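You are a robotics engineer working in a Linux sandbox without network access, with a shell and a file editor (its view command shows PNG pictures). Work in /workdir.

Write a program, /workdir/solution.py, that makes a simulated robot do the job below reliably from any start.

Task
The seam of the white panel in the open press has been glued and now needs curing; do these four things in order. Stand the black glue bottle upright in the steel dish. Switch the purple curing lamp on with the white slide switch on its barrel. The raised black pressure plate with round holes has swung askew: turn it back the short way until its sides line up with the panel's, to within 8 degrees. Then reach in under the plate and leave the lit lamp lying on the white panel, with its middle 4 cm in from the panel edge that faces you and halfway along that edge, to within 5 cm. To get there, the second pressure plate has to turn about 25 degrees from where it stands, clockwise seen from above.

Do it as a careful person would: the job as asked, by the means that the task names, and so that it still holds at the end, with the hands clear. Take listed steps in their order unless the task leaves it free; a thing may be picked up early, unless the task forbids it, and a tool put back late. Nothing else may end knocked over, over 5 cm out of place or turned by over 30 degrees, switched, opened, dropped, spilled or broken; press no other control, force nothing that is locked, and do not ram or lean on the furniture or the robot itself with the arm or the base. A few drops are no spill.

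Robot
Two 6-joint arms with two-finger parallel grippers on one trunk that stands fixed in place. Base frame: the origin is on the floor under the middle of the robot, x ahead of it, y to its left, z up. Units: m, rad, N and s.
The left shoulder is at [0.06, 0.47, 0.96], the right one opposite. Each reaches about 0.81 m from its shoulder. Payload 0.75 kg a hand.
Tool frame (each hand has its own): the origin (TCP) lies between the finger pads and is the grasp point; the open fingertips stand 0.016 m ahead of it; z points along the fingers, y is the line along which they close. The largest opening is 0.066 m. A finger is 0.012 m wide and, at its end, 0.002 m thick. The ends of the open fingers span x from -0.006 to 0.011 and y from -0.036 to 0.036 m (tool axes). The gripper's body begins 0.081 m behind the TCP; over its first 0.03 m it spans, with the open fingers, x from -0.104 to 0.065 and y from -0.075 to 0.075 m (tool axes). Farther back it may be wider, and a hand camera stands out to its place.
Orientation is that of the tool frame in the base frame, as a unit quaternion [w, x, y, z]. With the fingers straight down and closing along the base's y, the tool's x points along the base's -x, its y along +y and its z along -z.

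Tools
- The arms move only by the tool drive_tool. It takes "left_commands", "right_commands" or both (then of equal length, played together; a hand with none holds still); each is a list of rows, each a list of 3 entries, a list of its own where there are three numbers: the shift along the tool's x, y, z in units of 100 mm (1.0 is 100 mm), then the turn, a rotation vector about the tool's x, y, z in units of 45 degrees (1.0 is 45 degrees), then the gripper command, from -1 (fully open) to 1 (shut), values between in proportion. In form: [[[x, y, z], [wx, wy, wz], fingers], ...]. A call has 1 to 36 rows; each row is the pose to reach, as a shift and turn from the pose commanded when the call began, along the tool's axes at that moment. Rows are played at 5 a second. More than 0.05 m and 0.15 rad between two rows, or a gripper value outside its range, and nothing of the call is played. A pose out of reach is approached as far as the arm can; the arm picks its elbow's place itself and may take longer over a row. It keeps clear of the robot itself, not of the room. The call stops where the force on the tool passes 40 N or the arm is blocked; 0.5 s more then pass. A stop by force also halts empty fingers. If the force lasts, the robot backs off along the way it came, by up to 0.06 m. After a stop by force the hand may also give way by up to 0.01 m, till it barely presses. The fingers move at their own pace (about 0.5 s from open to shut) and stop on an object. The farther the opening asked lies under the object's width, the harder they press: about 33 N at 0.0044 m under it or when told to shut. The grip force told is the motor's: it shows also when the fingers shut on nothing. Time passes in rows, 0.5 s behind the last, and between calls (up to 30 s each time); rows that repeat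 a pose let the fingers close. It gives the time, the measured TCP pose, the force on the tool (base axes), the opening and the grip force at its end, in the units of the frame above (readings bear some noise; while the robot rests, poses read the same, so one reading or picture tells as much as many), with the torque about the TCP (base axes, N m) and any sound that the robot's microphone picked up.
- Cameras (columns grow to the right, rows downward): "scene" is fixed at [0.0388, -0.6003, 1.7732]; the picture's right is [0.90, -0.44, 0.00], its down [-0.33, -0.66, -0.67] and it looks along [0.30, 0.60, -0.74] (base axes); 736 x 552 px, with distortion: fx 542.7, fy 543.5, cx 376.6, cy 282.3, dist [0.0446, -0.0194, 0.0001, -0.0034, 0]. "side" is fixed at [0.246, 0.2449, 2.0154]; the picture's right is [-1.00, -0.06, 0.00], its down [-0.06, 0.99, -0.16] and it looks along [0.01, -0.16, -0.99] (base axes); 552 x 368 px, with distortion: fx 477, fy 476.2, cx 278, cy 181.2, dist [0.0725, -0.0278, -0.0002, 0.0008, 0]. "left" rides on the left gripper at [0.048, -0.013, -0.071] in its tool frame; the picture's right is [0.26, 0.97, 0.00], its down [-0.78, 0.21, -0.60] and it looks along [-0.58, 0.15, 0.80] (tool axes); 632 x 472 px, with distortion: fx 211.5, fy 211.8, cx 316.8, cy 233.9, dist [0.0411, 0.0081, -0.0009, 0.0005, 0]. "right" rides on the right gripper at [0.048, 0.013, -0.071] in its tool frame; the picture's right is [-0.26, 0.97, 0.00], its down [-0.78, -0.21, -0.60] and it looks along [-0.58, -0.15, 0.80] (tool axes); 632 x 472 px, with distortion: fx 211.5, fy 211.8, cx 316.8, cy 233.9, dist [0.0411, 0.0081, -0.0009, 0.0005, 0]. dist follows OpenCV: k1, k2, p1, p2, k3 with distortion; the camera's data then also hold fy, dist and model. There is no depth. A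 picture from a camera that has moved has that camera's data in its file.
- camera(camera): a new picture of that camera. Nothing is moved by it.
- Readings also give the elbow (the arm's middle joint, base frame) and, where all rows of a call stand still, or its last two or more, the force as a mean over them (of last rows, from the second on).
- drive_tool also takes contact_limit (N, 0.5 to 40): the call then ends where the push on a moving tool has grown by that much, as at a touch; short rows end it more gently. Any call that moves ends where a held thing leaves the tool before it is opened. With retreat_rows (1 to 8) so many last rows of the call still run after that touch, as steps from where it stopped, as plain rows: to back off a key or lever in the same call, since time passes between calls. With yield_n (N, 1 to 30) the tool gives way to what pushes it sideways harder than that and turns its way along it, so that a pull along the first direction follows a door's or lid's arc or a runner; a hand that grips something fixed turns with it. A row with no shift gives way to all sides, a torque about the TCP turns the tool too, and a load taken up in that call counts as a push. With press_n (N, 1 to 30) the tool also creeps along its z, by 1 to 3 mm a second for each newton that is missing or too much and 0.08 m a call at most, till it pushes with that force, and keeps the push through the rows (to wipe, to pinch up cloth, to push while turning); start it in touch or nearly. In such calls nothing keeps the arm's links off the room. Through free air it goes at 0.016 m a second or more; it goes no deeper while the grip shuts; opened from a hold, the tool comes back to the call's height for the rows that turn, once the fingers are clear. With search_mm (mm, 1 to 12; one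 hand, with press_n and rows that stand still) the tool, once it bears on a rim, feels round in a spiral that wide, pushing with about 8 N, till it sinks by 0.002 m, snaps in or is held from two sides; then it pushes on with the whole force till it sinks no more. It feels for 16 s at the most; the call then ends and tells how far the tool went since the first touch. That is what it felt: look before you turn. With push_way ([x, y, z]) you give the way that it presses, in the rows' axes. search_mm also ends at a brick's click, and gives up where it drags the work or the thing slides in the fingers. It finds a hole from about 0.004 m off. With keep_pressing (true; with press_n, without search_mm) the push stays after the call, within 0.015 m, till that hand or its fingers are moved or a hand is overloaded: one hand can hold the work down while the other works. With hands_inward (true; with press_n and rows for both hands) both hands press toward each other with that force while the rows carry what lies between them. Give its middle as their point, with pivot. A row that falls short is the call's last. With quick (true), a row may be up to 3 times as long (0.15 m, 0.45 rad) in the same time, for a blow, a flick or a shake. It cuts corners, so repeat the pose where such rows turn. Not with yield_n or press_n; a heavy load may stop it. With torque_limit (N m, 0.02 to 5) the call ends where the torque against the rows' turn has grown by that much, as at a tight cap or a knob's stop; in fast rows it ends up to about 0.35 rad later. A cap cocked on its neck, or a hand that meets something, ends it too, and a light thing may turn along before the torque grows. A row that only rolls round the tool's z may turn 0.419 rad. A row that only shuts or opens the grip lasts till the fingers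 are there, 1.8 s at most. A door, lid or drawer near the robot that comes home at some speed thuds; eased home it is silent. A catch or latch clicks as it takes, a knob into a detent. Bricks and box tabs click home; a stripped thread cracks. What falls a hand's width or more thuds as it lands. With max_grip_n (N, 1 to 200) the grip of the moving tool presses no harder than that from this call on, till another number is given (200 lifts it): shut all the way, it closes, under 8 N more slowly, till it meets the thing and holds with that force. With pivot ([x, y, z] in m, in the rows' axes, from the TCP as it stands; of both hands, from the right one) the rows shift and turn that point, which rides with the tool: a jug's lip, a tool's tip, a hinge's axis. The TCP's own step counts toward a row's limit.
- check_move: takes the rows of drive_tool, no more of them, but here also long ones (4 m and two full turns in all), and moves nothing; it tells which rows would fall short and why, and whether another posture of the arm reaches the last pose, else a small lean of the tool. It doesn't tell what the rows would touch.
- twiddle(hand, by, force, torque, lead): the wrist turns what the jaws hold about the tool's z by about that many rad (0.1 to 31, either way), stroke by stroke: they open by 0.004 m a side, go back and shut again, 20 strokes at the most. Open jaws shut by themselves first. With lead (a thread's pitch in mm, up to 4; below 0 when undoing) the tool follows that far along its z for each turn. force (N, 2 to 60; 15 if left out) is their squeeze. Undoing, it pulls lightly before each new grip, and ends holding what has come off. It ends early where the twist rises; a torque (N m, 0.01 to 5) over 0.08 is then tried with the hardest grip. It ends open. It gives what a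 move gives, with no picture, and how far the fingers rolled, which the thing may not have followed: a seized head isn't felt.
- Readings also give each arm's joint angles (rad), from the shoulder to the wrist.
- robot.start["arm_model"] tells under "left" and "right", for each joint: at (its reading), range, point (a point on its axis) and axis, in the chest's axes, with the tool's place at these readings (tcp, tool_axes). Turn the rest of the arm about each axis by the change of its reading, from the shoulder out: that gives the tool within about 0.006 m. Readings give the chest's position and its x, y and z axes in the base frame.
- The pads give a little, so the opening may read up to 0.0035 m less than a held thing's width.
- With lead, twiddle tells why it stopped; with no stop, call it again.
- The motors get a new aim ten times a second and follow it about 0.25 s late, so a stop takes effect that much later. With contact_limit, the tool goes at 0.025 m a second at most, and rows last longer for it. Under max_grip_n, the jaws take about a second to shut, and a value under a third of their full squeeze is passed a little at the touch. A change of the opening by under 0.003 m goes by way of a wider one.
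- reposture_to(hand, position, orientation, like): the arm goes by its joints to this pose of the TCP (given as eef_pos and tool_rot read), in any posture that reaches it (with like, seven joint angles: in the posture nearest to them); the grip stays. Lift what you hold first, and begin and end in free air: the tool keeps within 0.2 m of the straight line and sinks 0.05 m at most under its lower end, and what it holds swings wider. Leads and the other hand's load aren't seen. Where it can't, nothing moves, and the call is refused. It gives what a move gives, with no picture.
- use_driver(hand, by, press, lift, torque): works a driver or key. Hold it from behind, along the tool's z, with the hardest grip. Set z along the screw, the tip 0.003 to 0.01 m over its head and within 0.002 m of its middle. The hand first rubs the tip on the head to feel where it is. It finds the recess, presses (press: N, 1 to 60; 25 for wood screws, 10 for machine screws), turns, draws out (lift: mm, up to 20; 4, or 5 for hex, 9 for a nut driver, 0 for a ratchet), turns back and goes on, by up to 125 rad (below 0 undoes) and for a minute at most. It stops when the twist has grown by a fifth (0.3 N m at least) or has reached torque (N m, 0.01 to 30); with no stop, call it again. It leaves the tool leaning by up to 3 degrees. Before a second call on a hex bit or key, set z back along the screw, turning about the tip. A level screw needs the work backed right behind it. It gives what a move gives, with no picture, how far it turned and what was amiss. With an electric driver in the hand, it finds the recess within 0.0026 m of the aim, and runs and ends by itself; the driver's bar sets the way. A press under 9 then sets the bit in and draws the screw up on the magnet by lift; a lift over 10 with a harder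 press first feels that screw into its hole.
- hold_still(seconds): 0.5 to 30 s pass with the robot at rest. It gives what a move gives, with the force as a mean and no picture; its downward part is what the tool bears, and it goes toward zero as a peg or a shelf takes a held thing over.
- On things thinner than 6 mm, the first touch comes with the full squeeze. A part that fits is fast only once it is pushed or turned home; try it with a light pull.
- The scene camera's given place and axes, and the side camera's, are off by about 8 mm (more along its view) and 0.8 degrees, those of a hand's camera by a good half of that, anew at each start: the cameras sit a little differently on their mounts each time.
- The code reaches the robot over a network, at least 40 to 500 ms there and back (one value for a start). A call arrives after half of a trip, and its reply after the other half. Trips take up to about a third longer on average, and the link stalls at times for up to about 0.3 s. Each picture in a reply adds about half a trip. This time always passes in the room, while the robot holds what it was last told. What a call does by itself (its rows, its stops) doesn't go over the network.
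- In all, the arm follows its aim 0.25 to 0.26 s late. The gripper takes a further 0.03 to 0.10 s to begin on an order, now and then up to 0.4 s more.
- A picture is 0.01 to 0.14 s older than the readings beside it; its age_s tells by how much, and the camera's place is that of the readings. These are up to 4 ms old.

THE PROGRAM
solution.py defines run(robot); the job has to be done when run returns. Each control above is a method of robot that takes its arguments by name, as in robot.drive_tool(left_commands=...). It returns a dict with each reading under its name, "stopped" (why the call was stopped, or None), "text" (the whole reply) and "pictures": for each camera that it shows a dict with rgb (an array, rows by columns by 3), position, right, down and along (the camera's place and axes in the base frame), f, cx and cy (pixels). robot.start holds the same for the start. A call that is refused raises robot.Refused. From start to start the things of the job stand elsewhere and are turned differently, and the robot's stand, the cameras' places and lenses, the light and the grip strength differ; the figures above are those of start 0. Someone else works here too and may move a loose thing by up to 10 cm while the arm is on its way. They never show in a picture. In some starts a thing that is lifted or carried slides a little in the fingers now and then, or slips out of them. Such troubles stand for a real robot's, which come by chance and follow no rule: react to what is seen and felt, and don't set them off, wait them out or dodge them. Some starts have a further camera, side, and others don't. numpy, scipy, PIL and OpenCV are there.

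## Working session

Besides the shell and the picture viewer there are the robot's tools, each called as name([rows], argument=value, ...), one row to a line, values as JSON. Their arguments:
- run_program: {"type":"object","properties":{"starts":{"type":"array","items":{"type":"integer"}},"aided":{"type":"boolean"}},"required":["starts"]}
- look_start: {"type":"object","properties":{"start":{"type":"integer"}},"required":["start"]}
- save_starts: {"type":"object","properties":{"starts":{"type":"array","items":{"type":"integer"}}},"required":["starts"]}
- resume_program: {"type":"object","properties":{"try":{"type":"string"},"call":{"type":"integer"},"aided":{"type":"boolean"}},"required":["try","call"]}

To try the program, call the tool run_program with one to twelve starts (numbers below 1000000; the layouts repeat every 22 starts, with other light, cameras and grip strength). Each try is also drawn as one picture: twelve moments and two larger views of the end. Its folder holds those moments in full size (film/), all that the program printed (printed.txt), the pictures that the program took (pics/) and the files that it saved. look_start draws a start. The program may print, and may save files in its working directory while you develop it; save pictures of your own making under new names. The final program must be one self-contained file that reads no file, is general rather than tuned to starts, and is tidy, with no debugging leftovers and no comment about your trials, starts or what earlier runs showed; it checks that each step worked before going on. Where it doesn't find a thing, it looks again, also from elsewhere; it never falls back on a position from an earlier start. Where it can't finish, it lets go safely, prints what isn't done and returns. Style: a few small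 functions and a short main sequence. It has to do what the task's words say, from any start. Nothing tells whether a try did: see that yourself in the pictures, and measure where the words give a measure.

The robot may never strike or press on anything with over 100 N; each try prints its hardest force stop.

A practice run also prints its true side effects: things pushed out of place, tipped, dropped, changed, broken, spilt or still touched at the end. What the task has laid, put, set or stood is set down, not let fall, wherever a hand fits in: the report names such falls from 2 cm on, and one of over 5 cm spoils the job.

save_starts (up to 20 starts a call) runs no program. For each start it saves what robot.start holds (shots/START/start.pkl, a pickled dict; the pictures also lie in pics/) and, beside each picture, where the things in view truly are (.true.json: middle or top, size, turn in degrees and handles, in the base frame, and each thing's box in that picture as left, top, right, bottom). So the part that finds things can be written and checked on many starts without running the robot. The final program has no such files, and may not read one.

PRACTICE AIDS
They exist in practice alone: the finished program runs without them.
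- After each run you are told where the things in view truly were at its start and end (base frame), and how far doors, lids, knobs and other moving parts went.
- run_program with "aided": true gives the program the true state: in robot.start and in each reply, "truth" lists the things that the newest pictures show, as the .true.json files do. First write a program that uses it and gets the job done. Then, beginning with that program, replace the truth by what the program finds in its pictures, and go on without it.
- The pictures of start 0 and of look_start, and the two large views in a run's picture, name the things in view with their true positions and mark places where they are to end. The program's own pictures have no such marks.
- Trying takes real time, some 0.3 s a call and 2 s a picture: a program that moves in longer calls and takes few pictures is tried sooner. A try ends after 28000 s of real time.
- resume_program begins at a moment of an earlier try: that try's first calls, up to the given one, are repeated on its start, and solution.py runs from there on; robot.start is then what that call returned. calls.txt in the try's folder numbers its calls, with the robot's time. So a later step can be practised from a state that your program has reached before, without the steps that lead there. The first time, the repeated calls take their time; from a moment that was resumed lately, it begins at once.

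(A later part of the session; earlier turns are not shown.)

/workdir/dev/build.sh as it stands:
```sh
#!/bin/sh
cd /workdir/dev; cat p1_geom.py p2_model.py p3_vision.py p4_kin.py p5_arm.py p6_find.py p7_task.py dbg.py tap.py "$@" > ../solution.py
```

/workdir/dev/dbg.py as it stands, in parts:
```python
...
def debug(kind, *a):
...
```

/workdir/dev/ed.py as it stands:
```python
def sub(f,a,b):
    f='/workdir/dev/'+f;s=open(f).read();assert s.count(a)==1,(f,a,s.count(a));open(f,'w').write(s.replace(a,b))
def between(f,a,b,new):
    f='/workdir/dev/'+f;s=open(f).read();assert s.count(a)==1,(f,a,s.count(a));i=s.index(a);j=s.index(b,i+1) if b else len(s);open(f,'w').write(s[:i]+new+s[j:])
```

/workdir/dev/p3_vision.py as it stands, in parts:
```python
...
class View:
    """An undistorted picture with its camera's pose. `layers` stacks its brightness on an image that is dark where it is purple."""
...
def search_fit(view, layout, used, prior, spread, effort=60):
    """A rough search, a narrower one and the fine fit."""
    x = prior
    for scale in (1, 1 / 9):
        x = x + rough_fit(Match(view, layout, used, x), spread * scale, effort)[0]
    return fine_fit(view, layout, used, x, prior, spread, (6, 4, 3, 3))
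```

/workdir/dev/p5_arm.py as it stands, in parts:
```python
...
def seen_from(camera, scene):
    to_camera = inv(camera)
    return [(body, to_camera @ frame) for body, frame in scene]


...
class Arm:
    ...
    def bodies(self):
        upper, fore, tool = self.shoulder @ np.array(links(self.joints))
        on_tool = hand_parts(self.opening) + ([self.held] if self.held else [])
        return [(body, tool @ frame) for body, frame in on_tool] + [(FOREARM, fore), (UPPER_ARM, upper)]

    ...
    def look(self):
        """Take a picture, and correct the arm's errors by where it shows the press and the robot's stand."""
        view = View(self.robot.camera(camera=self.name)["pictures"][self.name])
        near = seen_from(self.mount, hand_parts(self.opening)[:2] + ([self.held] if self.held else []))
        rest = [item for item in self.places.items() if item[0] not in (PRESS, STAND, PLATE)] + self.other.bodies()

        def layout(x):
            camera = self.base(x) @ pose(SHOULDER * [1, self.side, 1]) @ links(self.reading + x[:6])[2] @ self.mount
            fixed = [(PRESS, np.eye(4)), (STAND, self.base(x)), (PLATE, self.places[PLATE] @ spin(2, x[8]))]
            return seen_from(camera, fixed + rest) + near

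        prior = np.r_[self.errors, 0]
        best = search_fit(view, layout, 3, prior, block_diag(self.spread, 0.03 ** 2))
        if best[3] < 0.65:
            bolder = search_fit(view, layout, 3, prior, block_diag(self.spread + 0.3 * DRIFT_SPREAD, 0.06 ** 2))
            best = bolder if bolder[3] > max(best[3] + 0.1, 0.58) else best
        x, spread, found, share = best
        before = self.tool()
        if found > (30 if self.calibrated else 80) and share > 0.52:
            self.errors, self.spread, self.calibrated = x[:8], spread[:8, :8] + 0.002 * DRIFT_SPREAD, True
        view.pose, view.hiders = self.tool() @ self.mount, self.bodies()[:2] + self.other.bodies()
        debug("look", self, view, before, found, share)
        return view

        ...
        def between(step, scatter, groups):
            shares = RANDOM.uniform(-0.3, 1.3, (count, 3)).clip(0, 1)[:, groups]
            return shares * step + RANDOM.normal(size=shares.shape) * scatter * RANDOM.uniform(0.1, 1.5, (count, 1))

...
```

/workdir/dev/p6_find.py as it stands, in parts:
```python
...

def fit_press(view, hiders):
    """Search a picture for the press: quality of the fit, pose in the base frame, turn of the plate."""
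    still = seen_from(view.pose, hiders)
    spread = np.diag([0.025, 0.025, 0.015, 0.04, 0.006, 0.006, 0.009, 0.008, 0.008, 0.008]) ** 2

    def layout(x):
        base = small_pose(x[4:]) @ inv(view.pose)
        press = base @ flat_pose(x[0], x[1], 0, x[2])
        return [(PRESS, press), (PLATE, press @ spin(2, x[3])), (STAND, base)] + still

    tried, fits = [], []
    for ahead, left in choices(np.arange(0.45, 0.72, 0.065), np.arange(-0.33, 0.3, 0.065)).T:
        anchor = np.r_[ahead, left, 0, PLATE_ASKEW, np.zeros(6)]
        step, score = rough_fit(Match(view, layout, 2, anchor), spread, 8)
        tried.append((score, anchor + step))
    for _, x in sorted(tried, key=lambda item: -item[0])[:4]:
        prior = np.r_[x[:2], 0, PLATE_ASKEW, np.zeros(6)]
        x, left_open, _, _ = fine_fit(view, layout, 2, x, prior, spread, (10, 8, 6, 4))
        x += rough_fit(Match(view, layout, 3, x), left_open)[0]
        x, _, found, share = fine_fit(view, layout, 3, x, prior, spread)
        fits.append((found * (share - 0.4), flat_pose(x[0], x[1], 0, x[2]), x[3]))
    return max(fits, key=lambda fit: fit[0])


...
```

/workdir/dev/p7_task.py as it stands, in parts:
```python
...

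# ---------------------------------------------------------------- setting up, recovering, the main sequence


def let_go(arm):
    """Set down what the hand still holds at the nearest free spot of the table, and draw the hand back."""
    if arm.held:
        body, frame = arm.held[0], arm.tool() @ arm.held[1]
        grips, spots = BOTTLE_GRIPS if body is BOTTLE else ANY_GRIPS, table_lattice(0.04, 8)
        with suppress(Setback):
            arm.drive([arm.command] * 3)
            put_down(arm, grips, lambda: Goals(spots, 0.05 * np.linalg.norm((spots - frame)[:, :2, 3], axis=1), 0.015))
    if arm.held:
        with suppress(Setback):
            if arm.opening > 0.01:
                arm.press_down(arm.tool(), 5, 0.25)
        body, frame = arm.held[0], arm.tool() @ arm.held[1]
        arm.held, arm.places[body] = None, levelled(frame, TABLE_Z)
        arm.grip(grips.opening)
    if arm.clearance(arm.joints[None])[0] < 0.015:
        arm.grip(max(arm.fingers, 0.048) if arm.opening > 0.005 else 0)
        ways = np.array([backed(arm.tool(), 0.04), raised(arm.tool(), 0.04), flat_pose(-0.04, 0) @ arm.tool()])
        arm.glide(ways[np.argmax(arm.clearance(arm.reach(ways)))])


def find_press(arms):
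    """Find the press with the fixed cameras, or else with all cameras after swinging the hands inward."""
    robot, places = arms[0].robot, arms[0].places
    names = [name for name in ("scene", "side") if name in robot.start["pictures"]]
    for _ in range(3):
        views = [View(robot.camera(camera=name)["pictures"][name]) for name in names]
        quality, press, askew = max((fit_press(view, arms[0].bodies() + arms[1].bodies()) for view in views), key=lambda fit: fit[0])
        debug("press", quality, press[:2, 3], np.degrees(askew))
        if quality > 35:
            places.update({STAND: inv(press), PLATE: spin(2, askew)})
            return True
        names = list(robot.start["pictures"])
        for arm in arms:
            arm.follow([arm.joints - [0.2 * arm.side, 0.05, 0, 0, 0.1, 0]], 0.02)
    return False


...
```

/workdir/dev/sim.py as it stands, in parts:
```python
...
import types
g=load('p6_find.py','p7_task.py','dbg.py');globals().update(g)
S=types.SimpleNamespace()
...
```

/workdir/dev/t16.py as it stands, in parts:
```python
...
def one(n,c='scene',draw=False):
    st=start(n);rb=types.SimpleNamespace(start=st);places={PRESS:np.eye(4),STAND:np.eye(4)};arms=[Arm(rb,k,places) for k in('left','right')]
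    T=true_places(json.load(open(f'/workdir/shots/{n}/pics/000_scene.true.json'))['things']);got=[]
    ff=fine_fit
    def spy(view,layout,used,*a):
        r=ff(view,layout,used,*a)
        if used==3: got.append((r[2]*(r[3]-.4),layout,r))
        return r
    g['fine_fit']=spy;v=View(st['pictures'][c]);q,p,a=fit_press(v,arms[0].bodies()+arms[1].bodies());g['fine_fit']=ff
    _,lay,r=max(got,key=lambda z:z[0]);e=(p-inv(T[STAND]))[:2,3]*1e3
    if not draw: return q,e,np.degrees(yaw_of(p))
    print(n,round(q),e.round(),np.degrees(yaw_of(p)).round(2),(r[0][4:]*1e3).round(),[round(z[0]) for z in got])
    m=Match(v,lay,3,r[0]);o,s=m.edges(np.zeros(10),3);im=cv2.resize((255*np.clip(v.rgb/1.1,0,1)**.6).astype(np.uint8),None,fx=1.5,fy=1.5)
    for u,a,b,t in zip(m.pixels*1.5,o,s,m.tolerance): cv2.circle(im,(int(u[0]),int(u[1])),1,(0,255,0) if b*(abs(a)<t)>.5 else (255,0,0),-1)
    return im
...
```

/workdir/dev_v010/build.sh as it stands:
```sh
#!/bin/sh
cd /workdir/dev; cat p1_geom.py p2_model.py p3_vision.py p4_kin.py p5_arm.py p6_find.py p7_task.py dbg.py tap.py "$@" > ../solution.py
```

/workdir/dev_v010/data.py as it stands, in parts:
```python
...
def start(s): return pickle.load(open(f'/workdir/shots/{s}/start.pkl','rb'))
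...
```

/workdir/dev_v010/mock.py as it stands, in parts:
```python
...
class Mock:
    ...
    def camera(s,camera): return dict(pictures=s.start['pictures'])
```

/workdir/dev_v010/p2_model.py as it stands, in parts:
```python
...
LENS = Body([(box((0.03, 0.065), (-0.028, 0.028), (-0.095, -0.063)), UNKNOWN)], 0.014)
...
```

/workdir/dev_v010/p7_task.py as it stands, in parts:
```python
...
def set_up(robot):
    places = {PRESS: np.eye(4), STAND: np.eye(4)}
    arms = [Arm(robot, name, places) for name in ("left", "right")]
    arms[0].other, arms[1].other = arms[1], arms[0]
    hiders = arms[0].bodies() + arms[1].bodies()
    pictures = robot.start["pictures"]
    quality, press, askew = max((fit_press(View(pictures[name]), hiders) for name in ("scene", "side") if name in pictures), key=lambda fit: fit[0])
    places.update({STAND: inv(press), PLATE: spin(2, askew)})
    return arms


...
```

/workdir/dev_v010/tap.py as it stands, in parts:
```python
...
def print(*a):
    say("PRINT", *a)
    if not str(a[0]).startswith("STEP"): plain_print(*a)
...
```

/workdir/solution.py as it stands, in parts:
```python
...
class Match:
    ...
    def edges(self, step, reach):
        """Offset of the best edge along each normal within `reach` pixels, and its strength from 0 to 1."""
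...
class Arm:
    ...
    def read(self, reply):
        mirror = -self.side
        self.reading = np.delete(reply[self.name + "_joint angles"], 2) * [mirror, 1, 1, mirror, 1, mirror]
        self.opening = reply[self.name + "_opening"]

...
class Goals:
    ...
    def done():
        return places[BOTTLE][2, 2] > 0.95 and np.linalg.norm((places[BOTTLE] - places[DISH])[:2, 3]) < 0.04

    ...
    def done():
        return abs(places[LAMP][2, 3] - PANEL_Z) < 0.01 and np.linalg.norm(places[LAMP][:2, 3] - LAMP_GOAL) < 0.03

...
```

```bash
cd /workdir/dev; export OMP_NUM_THREADS=1 OPENBLAS_NUM_THREADS=1; python3 - <<'E'
from ed import *
sub('p5_arm.py','best = search_fit(view, layout, 3, prior, block_diag(self.spread, 0.03 ** 2))','best = search_fit(view, layout, 3, prior, block_diag(self.spread, 0.03 ** 2), 60 if self.calibrated else 200)')
sub('p5_arm.py','if found > (30 if self.calibrated else 80) and share > 0.52:','if found > 30 and share > 0.52 if self.calibrated else found > 80 and share > 0.58:')
sub('p6_find.py','def fit_press(view, hiders):','def fit_press(view, hiders, skew):')
sub('p6_find.py','''    """Search a picture for the press: quality of the fit, pose in the base frame, turn of the plate."""
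    still = seen_from(view.pose, hiders)
    spread = np.diag([0.025, 0.025, 0.015, 0.04, 0.006, 0.006, 0.009, 0.008, 0.008, 0.008]) ** 2''','''    """Search a picture for the press: quality of the fit, pose in the base frame, turn of the plate.

    `skew` is the angle by which the camera's stated axes are likely to be off.
    """
    still = seen_from(view.pose, [item for item in hiders if item[0] is not LENS])
    spread = np.diag([0.025, 0.025, 0.015, 0.04, 0.006, 0.006, 0.009, skew, skew, skew]) ** 2''')
between('p7_task.py','        views = [View(robot.camera','        debug("press"','''        hiders = arms[0].bodies() + arms[1].bodies()
        fits = [fit_press(View(robot.camera(camera=name)["pictures"][name]), hiders, 0.008 if name in FIXED else 0.04) for name in names]
        quality, press, askew = max(fits, key=lambda fit: fit[0])
''')
sub('p7_task.py','names = [name for name in ("scene", "side") if name in robot.start["pictures"]]','names = [name for name in FIXED if name in robot.start["pictures"]]')
sub('p7_task.py','def let_go(arm):','FIXED = ("scene", "side")\n\n\ndef let_go(arm):')
sub('p7_task.py','the main sequence\n\n\nFIXED','the main sequence\n\nFIXED')
sub('t16.py','arms[1].bodies());g','arms[1].bodies(),.008 if c in FIXED else .04);g')
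E
python3 -c "
from t16 import *
print([(n,c,round(q),round(np.hypot(*e))) for n in range(8) for c in ('left','right') for q,e,y in [one(n,c)]])
print([(n,round(q),round(np.hypot(*e))) for n in (2,9,15,16,38) for q,e,y in [one(n)]])
" & (python3 sim.py 0 1 2 3 4 5 6 7 8 9 10 > /tmp/o1); wait; cat /tmp/o1
```

```text
[(0, 'left', 52, 18), (0, 'right', 11, 43), (1, 'left', 25, 19), (1, 'right', 19, 53), (2, 'left', 37, 7), (2, 'right', 54, 5), (3, 'left', 42, 22), (3, 'right', 28, 14), (4, 'left', 26, 30), (4, 'right', 10, 76), (5, 'left', 46, 2), (5, 'right', 6, 69), (6, 'left', -2, 102), (6, 'right', 52, 12), (7, 'left', 53, 10), (7, 'right', 53, 2)]
[(2, 126, 12), (9, 120, 16), (15, 139, 28), (16, 88, 7), (38, 49, 15)]
0 7s rows 607 | | l37   | r20 | r30 | r22  r18  
1 11s rows 697 | | l16  | l-17 (14) r13   r27 | r30 | r11  
2 10s rows 611 | | l19  | r16 | r30 | (14) r14  r13  
3 11s rows 662 | | l23   | l22 | l30  |  l6   r14  
4 10s rows 726 | | l33 (14)  | l-31 r9  r30 | r30 | r18 
5 7s rows 571 | | l37  | l-9 r11  r30 | l30 | r18  
6 11s rows 699 | | (14) l17 (14)  | l-1000 r17 (14) r27 | r30 | r11  
7 9s rows 580 | | l17   | r30 | r30 | r27  r18  
8 8s rows 558 | | l37   | r15 | r30 | r21  r14 
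9 14s rows 647 | | l37   | l-1000 (14) r20  r30 | r30 | (14) r14   
10 11s rows 576 | | l32   | r30 | r30 | r25   r13  
```

```bash
cd /workdir/dev; ./build.sh; python3 -c "import ast;ast.parse(open('/workdir/solution.py').read())"
```

```text
(no output)
```

run_program(starts=[7,8,9,10,11,12])

```text
start 7: the program ran to its end; ended at 301 s after 150 calls; force stops 0; side effects: none; picture: runs/011_start7/film.png
truly, at the start (base frame, m): glue bottle middle [0.436, 0.089, 0.861], turned 43.0 degrees; kitting dish middle [0.39, 0.264, 0.821], turned 115.0 degrees; curing lamp switch middle [0.247, -0.154, 0.83], slid to 0.0 (shut 0.0, open 0.008); second pressure plate middle [0.504, -0.057, 1.109], turned to 25.0 degrees (shut 0.0, open 360.0); curing lamp middle [0.249, -0.146, 0.813], turned -103.0 degrees; finished cover panel middle [0.504, -0.057, 0.981], turned 0.0 degrees; second full-turn button middle [0.532, 0.419, 1.223], slid to -0.0 (shut 0.0, open 0.004); second front lifting shoe middle [0.504, -0.197, 0.968], slid to -0.0 (shut 0.0, open 0.022); lid middle [0.436, 0.089, 0.918], turned 43.0 degrees; second back lifting shoe middle [0.504, 0.083, 0.968], slid to -0.0 (shut 0.0, open 0.022)
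truly, at the end (base frame, m): glue bottle middle [0.389, 0.26, 0.875], turned 57.0 degrees; kitting dish middle [0.39, 0.264, 0.821], turned 115.0 degrees; curing lamp switch middle [0.423, -0.057, 1.016], slid to 0.008 (shut 0.0, open 0.008); second pressure plate middle [0.504, -0.057, 1.109], turned to 1.7 degrees (shut 0.0, open 360.0); curing lamp middle [0.407, -0.057, 0.999], turned 0.0 degrees; finished cover panel middle [0.504, -0.057, 0.981], turned 0.0 degrees; lid middle [0.389, 0.26, 0.932], turned 57.0 degrees; second full-turn button middle [0.532, 0.419, 1.223], slid to -0.0 (shut 0.0, open 0.004); second front lifting shoe middle [0.504, -0.197, 0.968], slid to -0.0 (shut 0.0, open 0.022); second left lifting shoe middle [0.364, -0.057, 0.968], slid to -0.0 (shut 0.0, open 0.022); second press ram middle [0.502, -0.057, 1.217], slid to 0.11 (shut -0.008, open 0.11); second back lifting shoe middle [0.504, 0.083, 0.968], slid to -0.0 (shut 0.0, open 0.022); second turntable middle [0.504, -0.057, 0.944], turned to -0.0 degrees (shut 0.0, open 360.0)
truly, parts that move: curing lamp switch slides from 0 (shut) to 8 (open) mm: 0 at the start, 0 to 8 on the way, 8 at the end; second pressure plate turns from 0 (shut) to 360 (open) degrees: 25 at the start, 0.8 to 25 on the way, 1.7 at the end; second full-turn button slides from 0 (shut) to 4 (open) mm: -0 at the start, -0 to -0 on the way, -0 at the end; second front lifting shoe slides from 0 (shut) to 22 (open) mm: -0 at the start, -0 to -0 on the way, -0 at the end; second back lifting shoe slides from 0 (shut) to 22 (open) mm: -0 at the start, -0 to -0 on the way, -0 at the end; second left lifting shoe slides from 0 (shut) to 22 (open) mm: -0 at the start, -0 to -0 on the way, -0 at the end; second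 press ram slides from -8 (shut) to 110 (open) mm: 110 at the start, 110 to 110 on the way, 110 at the end; second turntable turns from 0 (shut) to 360 (open) degrees: 0 at the start, 0 to 0 on the way, -0 at the end
solution.py:1099: UserWarning: Gimbal lock detected. Setting third angle to zero since it is not possible to uniquely determine all angles.
  debug("plan", arm, worth, frame @ grips.before[index], goal)

start 8: the program ran to its end; ended at 425 s after 254 calls; force stops 0; side effects: none; picture: runs/011_start8/film.png
truly, at the start (base frame, m): glue bottle middle [0.242, 0.088, 0.861], turned 178.0 degrees; kitting dish middle [0.303, 0.298, 0.821], turned -83.0 degrees; curing lamp switch middle [0.313, -0.056, 0.83], slid to 0.0 (shut 0.0, open 0.008); second pressure plate middle [0.504, -0.007, 1.109], turned to 25.0 degrees (shut 0.0, open 360.0); curing lamp middle [0.307, -0.062, 0.813], turned 47.0 degrees; finished cover panel middle [0.504, -0.007, 0.981], turned 0.0 degrees; second full-turn button middle [0.532, 0.469, 1.223], slid to -0.0 (shut 0.0, open 0.004); second speed switch middle [0.54, 0.554, 1.227], turned to 90.0 degrees (shut 0.0, open 90.0); second zero button middle [0.532, 0.639, 1.223], slid to -0.0 (shut 0.0, open 0.004); second front lifting shoe middle [0.504, -0.147, 0.968], slid to -0.0 (shut 0.0, open 0.022); second back lifting shoe middle [0.504, 0.133, 0.968], slid to -0.0 (shut 0.0, open 0.022)
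truly, at the end (base frame, m): glue bottle middle [0.303, 0.296, 0.875], turned -139.0 degrees; kitting dish middle [0.303, 0.298, 0.821], turned -83.0 degrees; curing lamp switch middle [0.422, -0.005, 1.016], slid to 0.008 (shut 0.0, open 0.008); second pressure plate middle [0.504, -0.007, 1.109], turned to -1.1 degrees (shut 0.0, open 360.0); curing lamp middle [0.406, -0.005, 0.999], turned 0.0 degrees; finished cover panel middle [0.504, -0.007, 0.981], turned 0.0 degrees; lid middle [0.303, 0.296, 0.932], turned -139.0 degrees; second full-turn button middle [0.532, 0.469, 1.223], slid to -0.0 (shut 0.0, open 0.004); second speed switch middle [0.54, 0.554, 1.227], turned to 90.0 degrees (shut 0.0, open 90.0); second front lifting shoe middle [0.504, -0.147, 0.968], slid to -0.0 (shut 0.0, open 0.022); second back lifting shoe middle [0.504, 0.133, 0.968], slid to -0.0 (shut 0.0, open 0.022); second zero button middle [0.532, 0.639, 1.223], slid to -0.0 (shut 0.0, open 0.004); second left lifting shoe middle [0.364, -0.007, 0.968], slid to -0.0 (shut 0.0, open 0.022); second press ram middle [0.502, -0.007, 1.217], slid to 0.11 (shut -0.008, open 0.11)
truly, parts that move: curing lamp switch slides from 0 (shut) to 8 (open) mm: 0 at the start, 0 to 8 on the way, 8 at the end; second pressure plate turns from 0 (shut) to 360 (open) degrees: 25 at the start, -1.1 to 25 on the way, -1.1 at the end; second full-turn button slides from 0 (shut) to 4 (open) mm: -0 at the start, -0 to -0 on the way, -0 at the end; second speed switch turns from 0 (shut) to 90 (open) degrees: 90 at the start, 90 to 90 on the way, 90 at the end; second zero button slides from 0 (shut) to 4 (open) mm: -0 at the start, -0 to -0 on the way, -0 at the end; second front lifting shoe slides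 from 0 (shut) to 22 (open) mm: -0 at the start, -0 to -0 on the way, -0 at the end; second back lifting shoe slides from 0 (shut) to 22 (open) mm: -0 at the start, -0 to -0 on the way, -0 at the end; second left lifting shoe slides from 0 (shut) to 22 (open) mm: -0 at the start, -0 to -0 on the way, -0 at the end
Setback: the right arm was stopped: stopped in row 17 (right hand): the held thing left the tool; the commanded pose is now the measured one.
Setback: the right arm was stopped: stopped in row 16 (right hand): the held thing left the tool; the commanded pose is now the measured one.

start 9: the program ran to its end; ended at 282 s after 151 calls; force stops 0; side effects: none; picture: runs/011_start9/film.png
truly, at the start (base frame, m): glue bottle middle [0.25, 0.035, 0.861], turned 86.0 degrees; kitting dish middle [0.354, 0.173, 0.821], turned -103.0 degrees; curing lamp switch middle [0.332, -0.181, 0.83], slid to 0.0 (shut 0.0, open 0.008); second pressure plate middle [0.504, -0.207, 1.109], turned to 25.0 degrees (shut 0.0, open 360.0); curing lamp middle [0.324, -0.18, 0.813], turned -6.0 degrees; finished cover panel middle [0.504, -0.207, 0.981], turned 0.0 degrees; second zero button middle [0.532, 0.439, 1.223], slid to -0.0 (shut 0.0, open 0.004); second speed switch middle [0.54, 0.354, 1.227], turned to 90.0 degrees (shut 0.0, open 90.0); second front lifting shoe middle [0.504, -0.347, 0.968], slid to -0.0 (shut 0.0, open 0.022); second full-turn button middle [0.532, 0.269, 1.223], slid to -0.0 (shut 0.0, open 0.004); second left lifting shoe middle [0.364, -0.207, 0.968], slid to -0.0 (shut 0.0, open 0.022); second press ram middle [0.502, -0.207, 1.217], slid to 0.11 (shut -0.008, open 0.11); second turntable middle [0.504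, -0.207, 0.944], turned to 0.0 degrees (shut 0.0, open 360.0)
truly, at the end (base frame, m): glue bottle middle [0.359, 0.172, 0.875], turned 123.0 degrees; kitting dish middle [0.354, 0.173, 0.821], turned -103.0 degrees; curing lamp switch middle [0.423, -0.208, 1.016], slid to 0.008 (shut 0.0, open 0.008); second pressure plate middle [0.504, -0.207, 1.109], turned to 1.3 degrees (shut 0.0, open 360.0); curing lamp middle [0.407, -0.208, 0.999], turned 0.0 degrees; finished cover panel middle [0.504, -0.207, 0.981], turned 0.0 degrees; second left lifting shoe middle [0.364, -0.207, 0.968], slid to -0.0 (shut 0.0, open 0.022); second press ram middle [0.502, -0.207, 1.217], slid to 0.11 (shut -0.008, open 0.11); second speed switch middle [0.54, 0.354, 1.227], turned to 90.0 degrees (shut 0.0, open 90.0); second zero button middle [0.532, 0.439, 1.223], slid to -0.0 (shut 0.0, open 0.004); second full-turn button middle [0.532, 0.269, 1.223], slid to -0.0 (shut 0.0, open 0.004); second front lifting shoe middle [0.504, -0.347, 0.968], slid to -0.0 (shut 0.0, open 0.022); lid middle [0.359, 0.172, 0.932], turned 123.0 degrees; second turntable middle [0.504, -0.207, 0.944], turned to -0.0 degrees (shut 0.0, open 360.0); second back lifting shoe middle [0.504, -0.067, 0.968], slid to -0.0 (shut 0.0, open 0.022)
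truly, parts that move: curing lamp switch slides from 0 (shut) to 8 (open) mm: 0 at the start, 0 to 8 on the way, 8 at the end; second pressure plate turns from 0 (shut) to 360 (open) degrees: 25 at the start, 1 to 25 on the way, 1.3 at the end; second zero button slides from 0 (shut) to 4 (open) mm: -0 at the start, -0 to -0 on the way, -0 at the end; second speed switch turns from 0 (shut) to 90 (open) degrees: 90 at the start, 90 to 90 on the way, 90 at the end; second front lifting shoe slides from 0 (shut) to 22 (open) mm: -0 at the start, -0 to -0 on the way, -0 at the end; second full-turn button slides from 0 (shut) to 4 (open) mm: -0 at the start, -0 to -0 on the way, -0 at the end; second left lifting shoe slides from 0 (shut) to 22 (open) mm: -0 at the start, -0 to -0 on the way, -0 at the end; second press ram slides from -8 (shut) to 110 (open) mm: 110 at the start, 110 to 110 on the way, 110 at the end
Setback: the thing is not in front of the hand.

start 10: the program ran to its end; ended at 255 s after 149 calls; force stops 2, the hardest at 40 N; side effects: none; picture: runs/011_start10/film.png
truly, at the start (base frame, m): glue bottle middle [0.316, 0.072, 0.861], turned -59.0 degrees; kitting dish middle [0.428, 0.228, 0.821], turned 101.0 degrees; curing lamp switch middle [0.242, -0.024, 0.83], slid to 0.0 (shut 0.0, open 0.008); second pressure plate middle [0.504, -0.007, 1.109], turned to 25.0 degrees (shut 0.0, open 360.0); curing lamp middle [0.241, -0.032, 0.813], turned 82.0 degrees; finished cover panel middle [0.504, -0.007, 0.981], turned 0.0 degrees; second front lifting shoe middle [0.504, -0.147, 0.968], slid to -0.0 (shut 0.0, open 0.022); second back lifting shoe middle [0.504, 0.133, 0.968], slid to -0.0 (shut 0.0,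 open 0.022)
truly, at the end (base frame, m): glue bottle middle [0.42, 0.222, 0.875], turned -70.0 degrees; kitting dish middle [0.428, 0.228, 0.821], turned 101.0 degrees; curing lamp switch middle [0.423, -0.007, 1.016], slid to 0.008 (shut 0.0, open 0.008); second pressure plate middle [0.504, -0.007, 1.109], turned to 0.5 degrees (shut 0.0, open 360.0); curing lamp middle [0.407, -0.007, 0.999], turned 0.0 degrees; finished cover panel middle [0.504, -0.007, 0.981], turned 0.0 degrees; lid middle [0.42, 0.222, 0.932], turned -70.0 degrees; second front lifting shoe middle [0.504, -0.147, 0.968], slid to -0.0 (shut 0.0, open 0.022); second back lifting shoe middle [0.504, 0.133, 0.968], slid to -0.0 (shut 0.0, open 0.022); second left lifting shoe middle [0.364, -0.007, 0.968], slid to -0.0 (shut 0.0, open 0.022); second press ram middle [0.502, -0.007, 1.217], slid to 0.11 (shut -0.008, open 0.11)
truly, parts that move: curing lamp switch slides from 0 (shut) to 8 (open) mm: 0 at the start, 0 to 8 on the way, 8 at the end; second pressure plate turns from 0 (shut) to 360 (open) degrees: 25 at the start, 0.4 to 25 on the way, 0.5 at the end; second front lifting shoe slides from 0 (shut) to 22 (open) mm: -0 at the start, -0 to -0 on the way, -0 at the end; second back lifting shoe slides from 0 (shut) to 22 (open) mm: -0 at the start, -0 to -0 on the way, -0 at the end; second left lifting shoe slides from 0 (shut) to 22 (open) mm: -0 at the start, -0 to -0 on the way, -0 at the end; second press ram slides from -8 (shut) to 110 (open) mm: 110 at the start, 110 to 110 on the way, 110 at the end; second turntable turns from 0 (shut) to 360 (open) degrees: 0 at the start, 0 to 0 on the way, 0 at the end
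Setback: the right arm was stopped: stopped in row 1 (right hand): the force on the tool passed its limit at 40 N (the readings are from after the stop); the commanded pose is now the measured one.
Setback: a move of the right arm was refused: row 1 steps farther than a row can; nothing moved.

start 11: the program ran to its end; ended at 298 s after 172 calls; force stops 0; side effects: none; picture: runs/011_start11/film.png
truly, at the start (base frame, m): glue bottle middle [0.377, 0.074, 0.861], turned -95.0 degrees; kitting dish middle [0.403, 0.279, 0.821], turned -41.0 degrees; curing lamp switch middle [0.348, -0.12, 0.83], slid to 0.0 (shut 0.0, open 0.008); second pressure plate middle [0.504, -0.057, 1.109], turned to 25.0 degrees (shut 0.0, open 360.0); curing lamp middle [0.345, -0.127, 0.813], turned 61.0 degrees; finished cover panel middle [0.504, -0.057, 0.981], turned 0.0 degrees; second front lifting shoe middle [0.504, -0.197, 0.968], slid to -0.0 (shut 0.0, open 0.022); lid middle [0.377, 0.074, 0.918], turned -95.0 degrees; second back lifting shoe middle [0.504, 0.083, 0.968], slid to -0.0 (shut 0.0, open 0.022)
truly, at the end (base frame, m): glue bottle middle [0.406, 0.28, 0.875], turned -61.0 degrees; kitting dish middle [0.403, 0.279, 0.821], turned -41.0 degrees; curing lamp switch middle [0.423, -0.059, 1.016], slid to 0.008 (shut 0.0, open 0.008); second pressure plate middle [0.504, -0.057, 1.109], turned to 0.3 degrees (shut 0.0, open 360.0); curing lamp middle [0.407, -0.058, 0.999], turned -1.0 degrees; finished cover panel middle [0.504, -0.057, 0.981], turned 0.0 degrees; lid middle [0.406, 0.28, 0.932], turned -61.0 degrees; second front lifting shoe middle [0.504, -0.197, 0.968], slid to -0.0 (shut 0.0, open 0.022); second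 left lifting shoe middle [0.364, -0.057, 0.968], slid to -0.0 (shut 0.0, open 0.022); second press ram middle [0.502, -0.057, 1.217], slid to 0.11 (shut -0.008, open 0.11); second back lifting shoe middle [0.504, 0.083, 0.968], slid to -0.0 (shut 0.0, open 0.022); second turntable middle [0.504, -0.057, 0.944], turned to -0.0 degrees (shut 0.0, open 360.0)
truly, parts that move: curing lamp switch slides from 0 (shut) to 8 (open) mm: 0 at the start, 0 to 8 on the way, 8 at the end; second pressure plate turns from 0 (shut) to 360 (open) degrees: 25 at the start, 0.3 to 25 on the way, 0.3 at the end; second front lifting shoe slides from 0 (shut) to 22 (open) mm: -0 at the start, -0 to -0 on the way, -0 at the end; second back lifting shoe slides from 0 (shut) to 22 (open) mm: -0 at the start, -0 to -0 on the way, -0 at the end; second left lifting shoe slides from 0 (shut) to 22 (open) mm: -0 at the start, -0 to -0 on the way, -0 at the end; second press ram slides from -8 (shut) to 110 (open) mm: 110 at the start, 110 to 110 on the way, 110 at the end; second turntable turns from 0 (shut) to 360 (open) degrees: 0 at the start, 0 to 0 on the way, -0 at the end

start 12: the program ran to its end; ended at 269 s after 146 calls; force stops 0; side effects: none; picture: runs/011_start12/film.png
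truly, at the start (base frame, m): glue bottle middle [0.266, 0.112, 0.861], turned 33.0 degrees; kitting dish middle [0.389, 0.327, 0.821], turned -125.0 degrees; curing lamp switch middle [0.314, -0.108, 0.83], slid to 0.0 (shut 0.0, open 0.008); second pressure plate middle [0.504, -0.007, 1.109], turned to 25.0 degrees (shut 0.0, open 360.0); curing lamp middle [0.321, -0.111, 0.813], turned 150.0 degrees; finished cover panel middle [0.504, -0.007, 0.981], turned 0.0 degrees; second full-turn button middle [0.532, 0.469, 1.223], slid to -0.0 (shut 0.0, open 0.004); second speed switch middle [0.54, 0.554, 1.227], turned to 90.0 degrees (shut 0.0, open 90.0); second front lifting shoe middle [0.504, -0.147, 0.968], slid to -0.0 (shut 0.0, open 0.022); lid middle [0.266, 0.112, 0.918], turned 33.0 degrees; second back lifting shoe middle [0.504, 0.133, 0.968], slid to -0.0 (shut 0.0, open 0.022)
truly, at the end (base frame, m): glue bottle middle [0.39, 0.328, 0.875], turned 105.0 degrees; kitting dish middle [0.389, 0.327, 0.821], turned -125.0 degrees; curing lamp switch middle [0.422, -0.008, 1.016], slid to 0.008 (shut 0.0, open 0.008); second pressure plate middle [0.504, -0.007, 1.109], turned to 1.4 degrees (shut 0.0, open 360.0); curing lamp middle [0.406, -0.008, 0.999], turned 0.0 degrees; finished cover panel middle [0.504, -0.007, 0.981], turned 0.0 degrees; lid middle [0.39, 0.328, 0.932], turned 105.0 degrees; second full-turn button middle [0.532, 0.469, 1.223], slid to -0.0 (shut 0.0, open 0.004); second speed switch middle [0.54, 0.554, 1.227], turned to 90.0 degrees (shut 0.0, open 90.0); second front lifting shoe middle [0.504, -0.147, 0.968], slid to -0.0 (shut 0.0, open 0.022); second back lifting shoe middle [0.504, 0.133, 0.968], slid to -0.0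 (shut 0.0, open 0.022); second left lifting shoe middle [0.364, -0.007, 0.968], slid to -0.0 (shut 0.0, open 0.022); second press ram middle [0.502, -0.007, 1.217], slid to 0.11 (shut -0.008, open 0.11)
truly, parts that move: curing lamp switch slides from 0 (shut) to 8 (open) mm: 0 at the start, 0 to 8 on the way, 8 at the end; second pressure plate turns from 0 (shut) to 360 (open) degrees: 25 at the start, 1.2 to 25 on the way, 1.4 at the end; second full-turn button slides from 0 (shut) to 4 (open) mm: -0 at the start, -0 to -0 on the way, -0 at the end; second speed switch turns from 0 (shut) to 90 (open) degrees: 90 at the start, 90 to 90 on the way, 90 at the end; second front lifting shoe slides from 0 (shut) to 22 (open) mm: -0 at the start, -0 to -0 on the way, -0 at the end; second back lifting shoe slides from 0 (shut) to 22 (open) mm: -0 at the start, -0 to -0 on the way, -0 at the end; second left lifting shoe slides from 0 (shut) to 22 (open) mm: -0 at the start, -0 to -0 on the way, -0 at the end; second press ram slides from -8 (shut) to 110 (open) mm: 110 at the start, 110 to 110 on the way, 110 at the end
```

```bash
cd /workdir; ls dev runs; wc -l dev/p*.py solution.py
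```

```text
dev:
ba.pkl
ba.py
ba2.pkl
ba2.py
bfit.py
build.sh
bx.py
data.py
dbg.py
dv.py
ed.py
efit.py
f1.py
f2.py
fing.pkl
fl.py
fr.py
g1.py
h1.pkl
h1.py
h2.pkl
h2.py
h3.py
h4.pkl
h4.py
h5.py
h6.py
kin.py
kin0.py
kin1.py
lay.py
lfit.py
mfit.py
mock.py
mont.py
o1.py
o2.py
o3.py
o4.py
p1_geom.py
p2_model.py
p3_vision.py
p4_kin.py
p5_arm.py
p6_find.py
p7_task.py
rl.py
rp.py
s1.txt
s2.txt
sim.py
t1.py
t10.py
t11.py
t12.py
t13.py
t14.py
t15.py
t16.py
t17.py
t2.py
t3.py
t3p.py
t4.py
t5.py
t5p.py
t6.py
t7.py
t7p.py
t8.py
t9.py
tap.py
tcam.py
tri.py
vis.py
x1.py

runs:
003_start0
004_start0
004_start2
004_start9
005_start2
006_start2
007_start0
008_start0
008_start19
009_start0
009_start19
010_start1
010_start2
010_start3
010_start4
010_start5
010_start6
011_start10
011_start11
011_start12
011_start7
011_start8
011_start9
   125 dev/p1_geom.py
    79 dev/p2_model.py
   156 dev/p3_vision.py
    51 dev/p4_kin.py
   294 dev/p5_arm.py
   213 dev/p6_find.py
   508 dev/p7_task.py
  1498 solution.py
  2924 total
```

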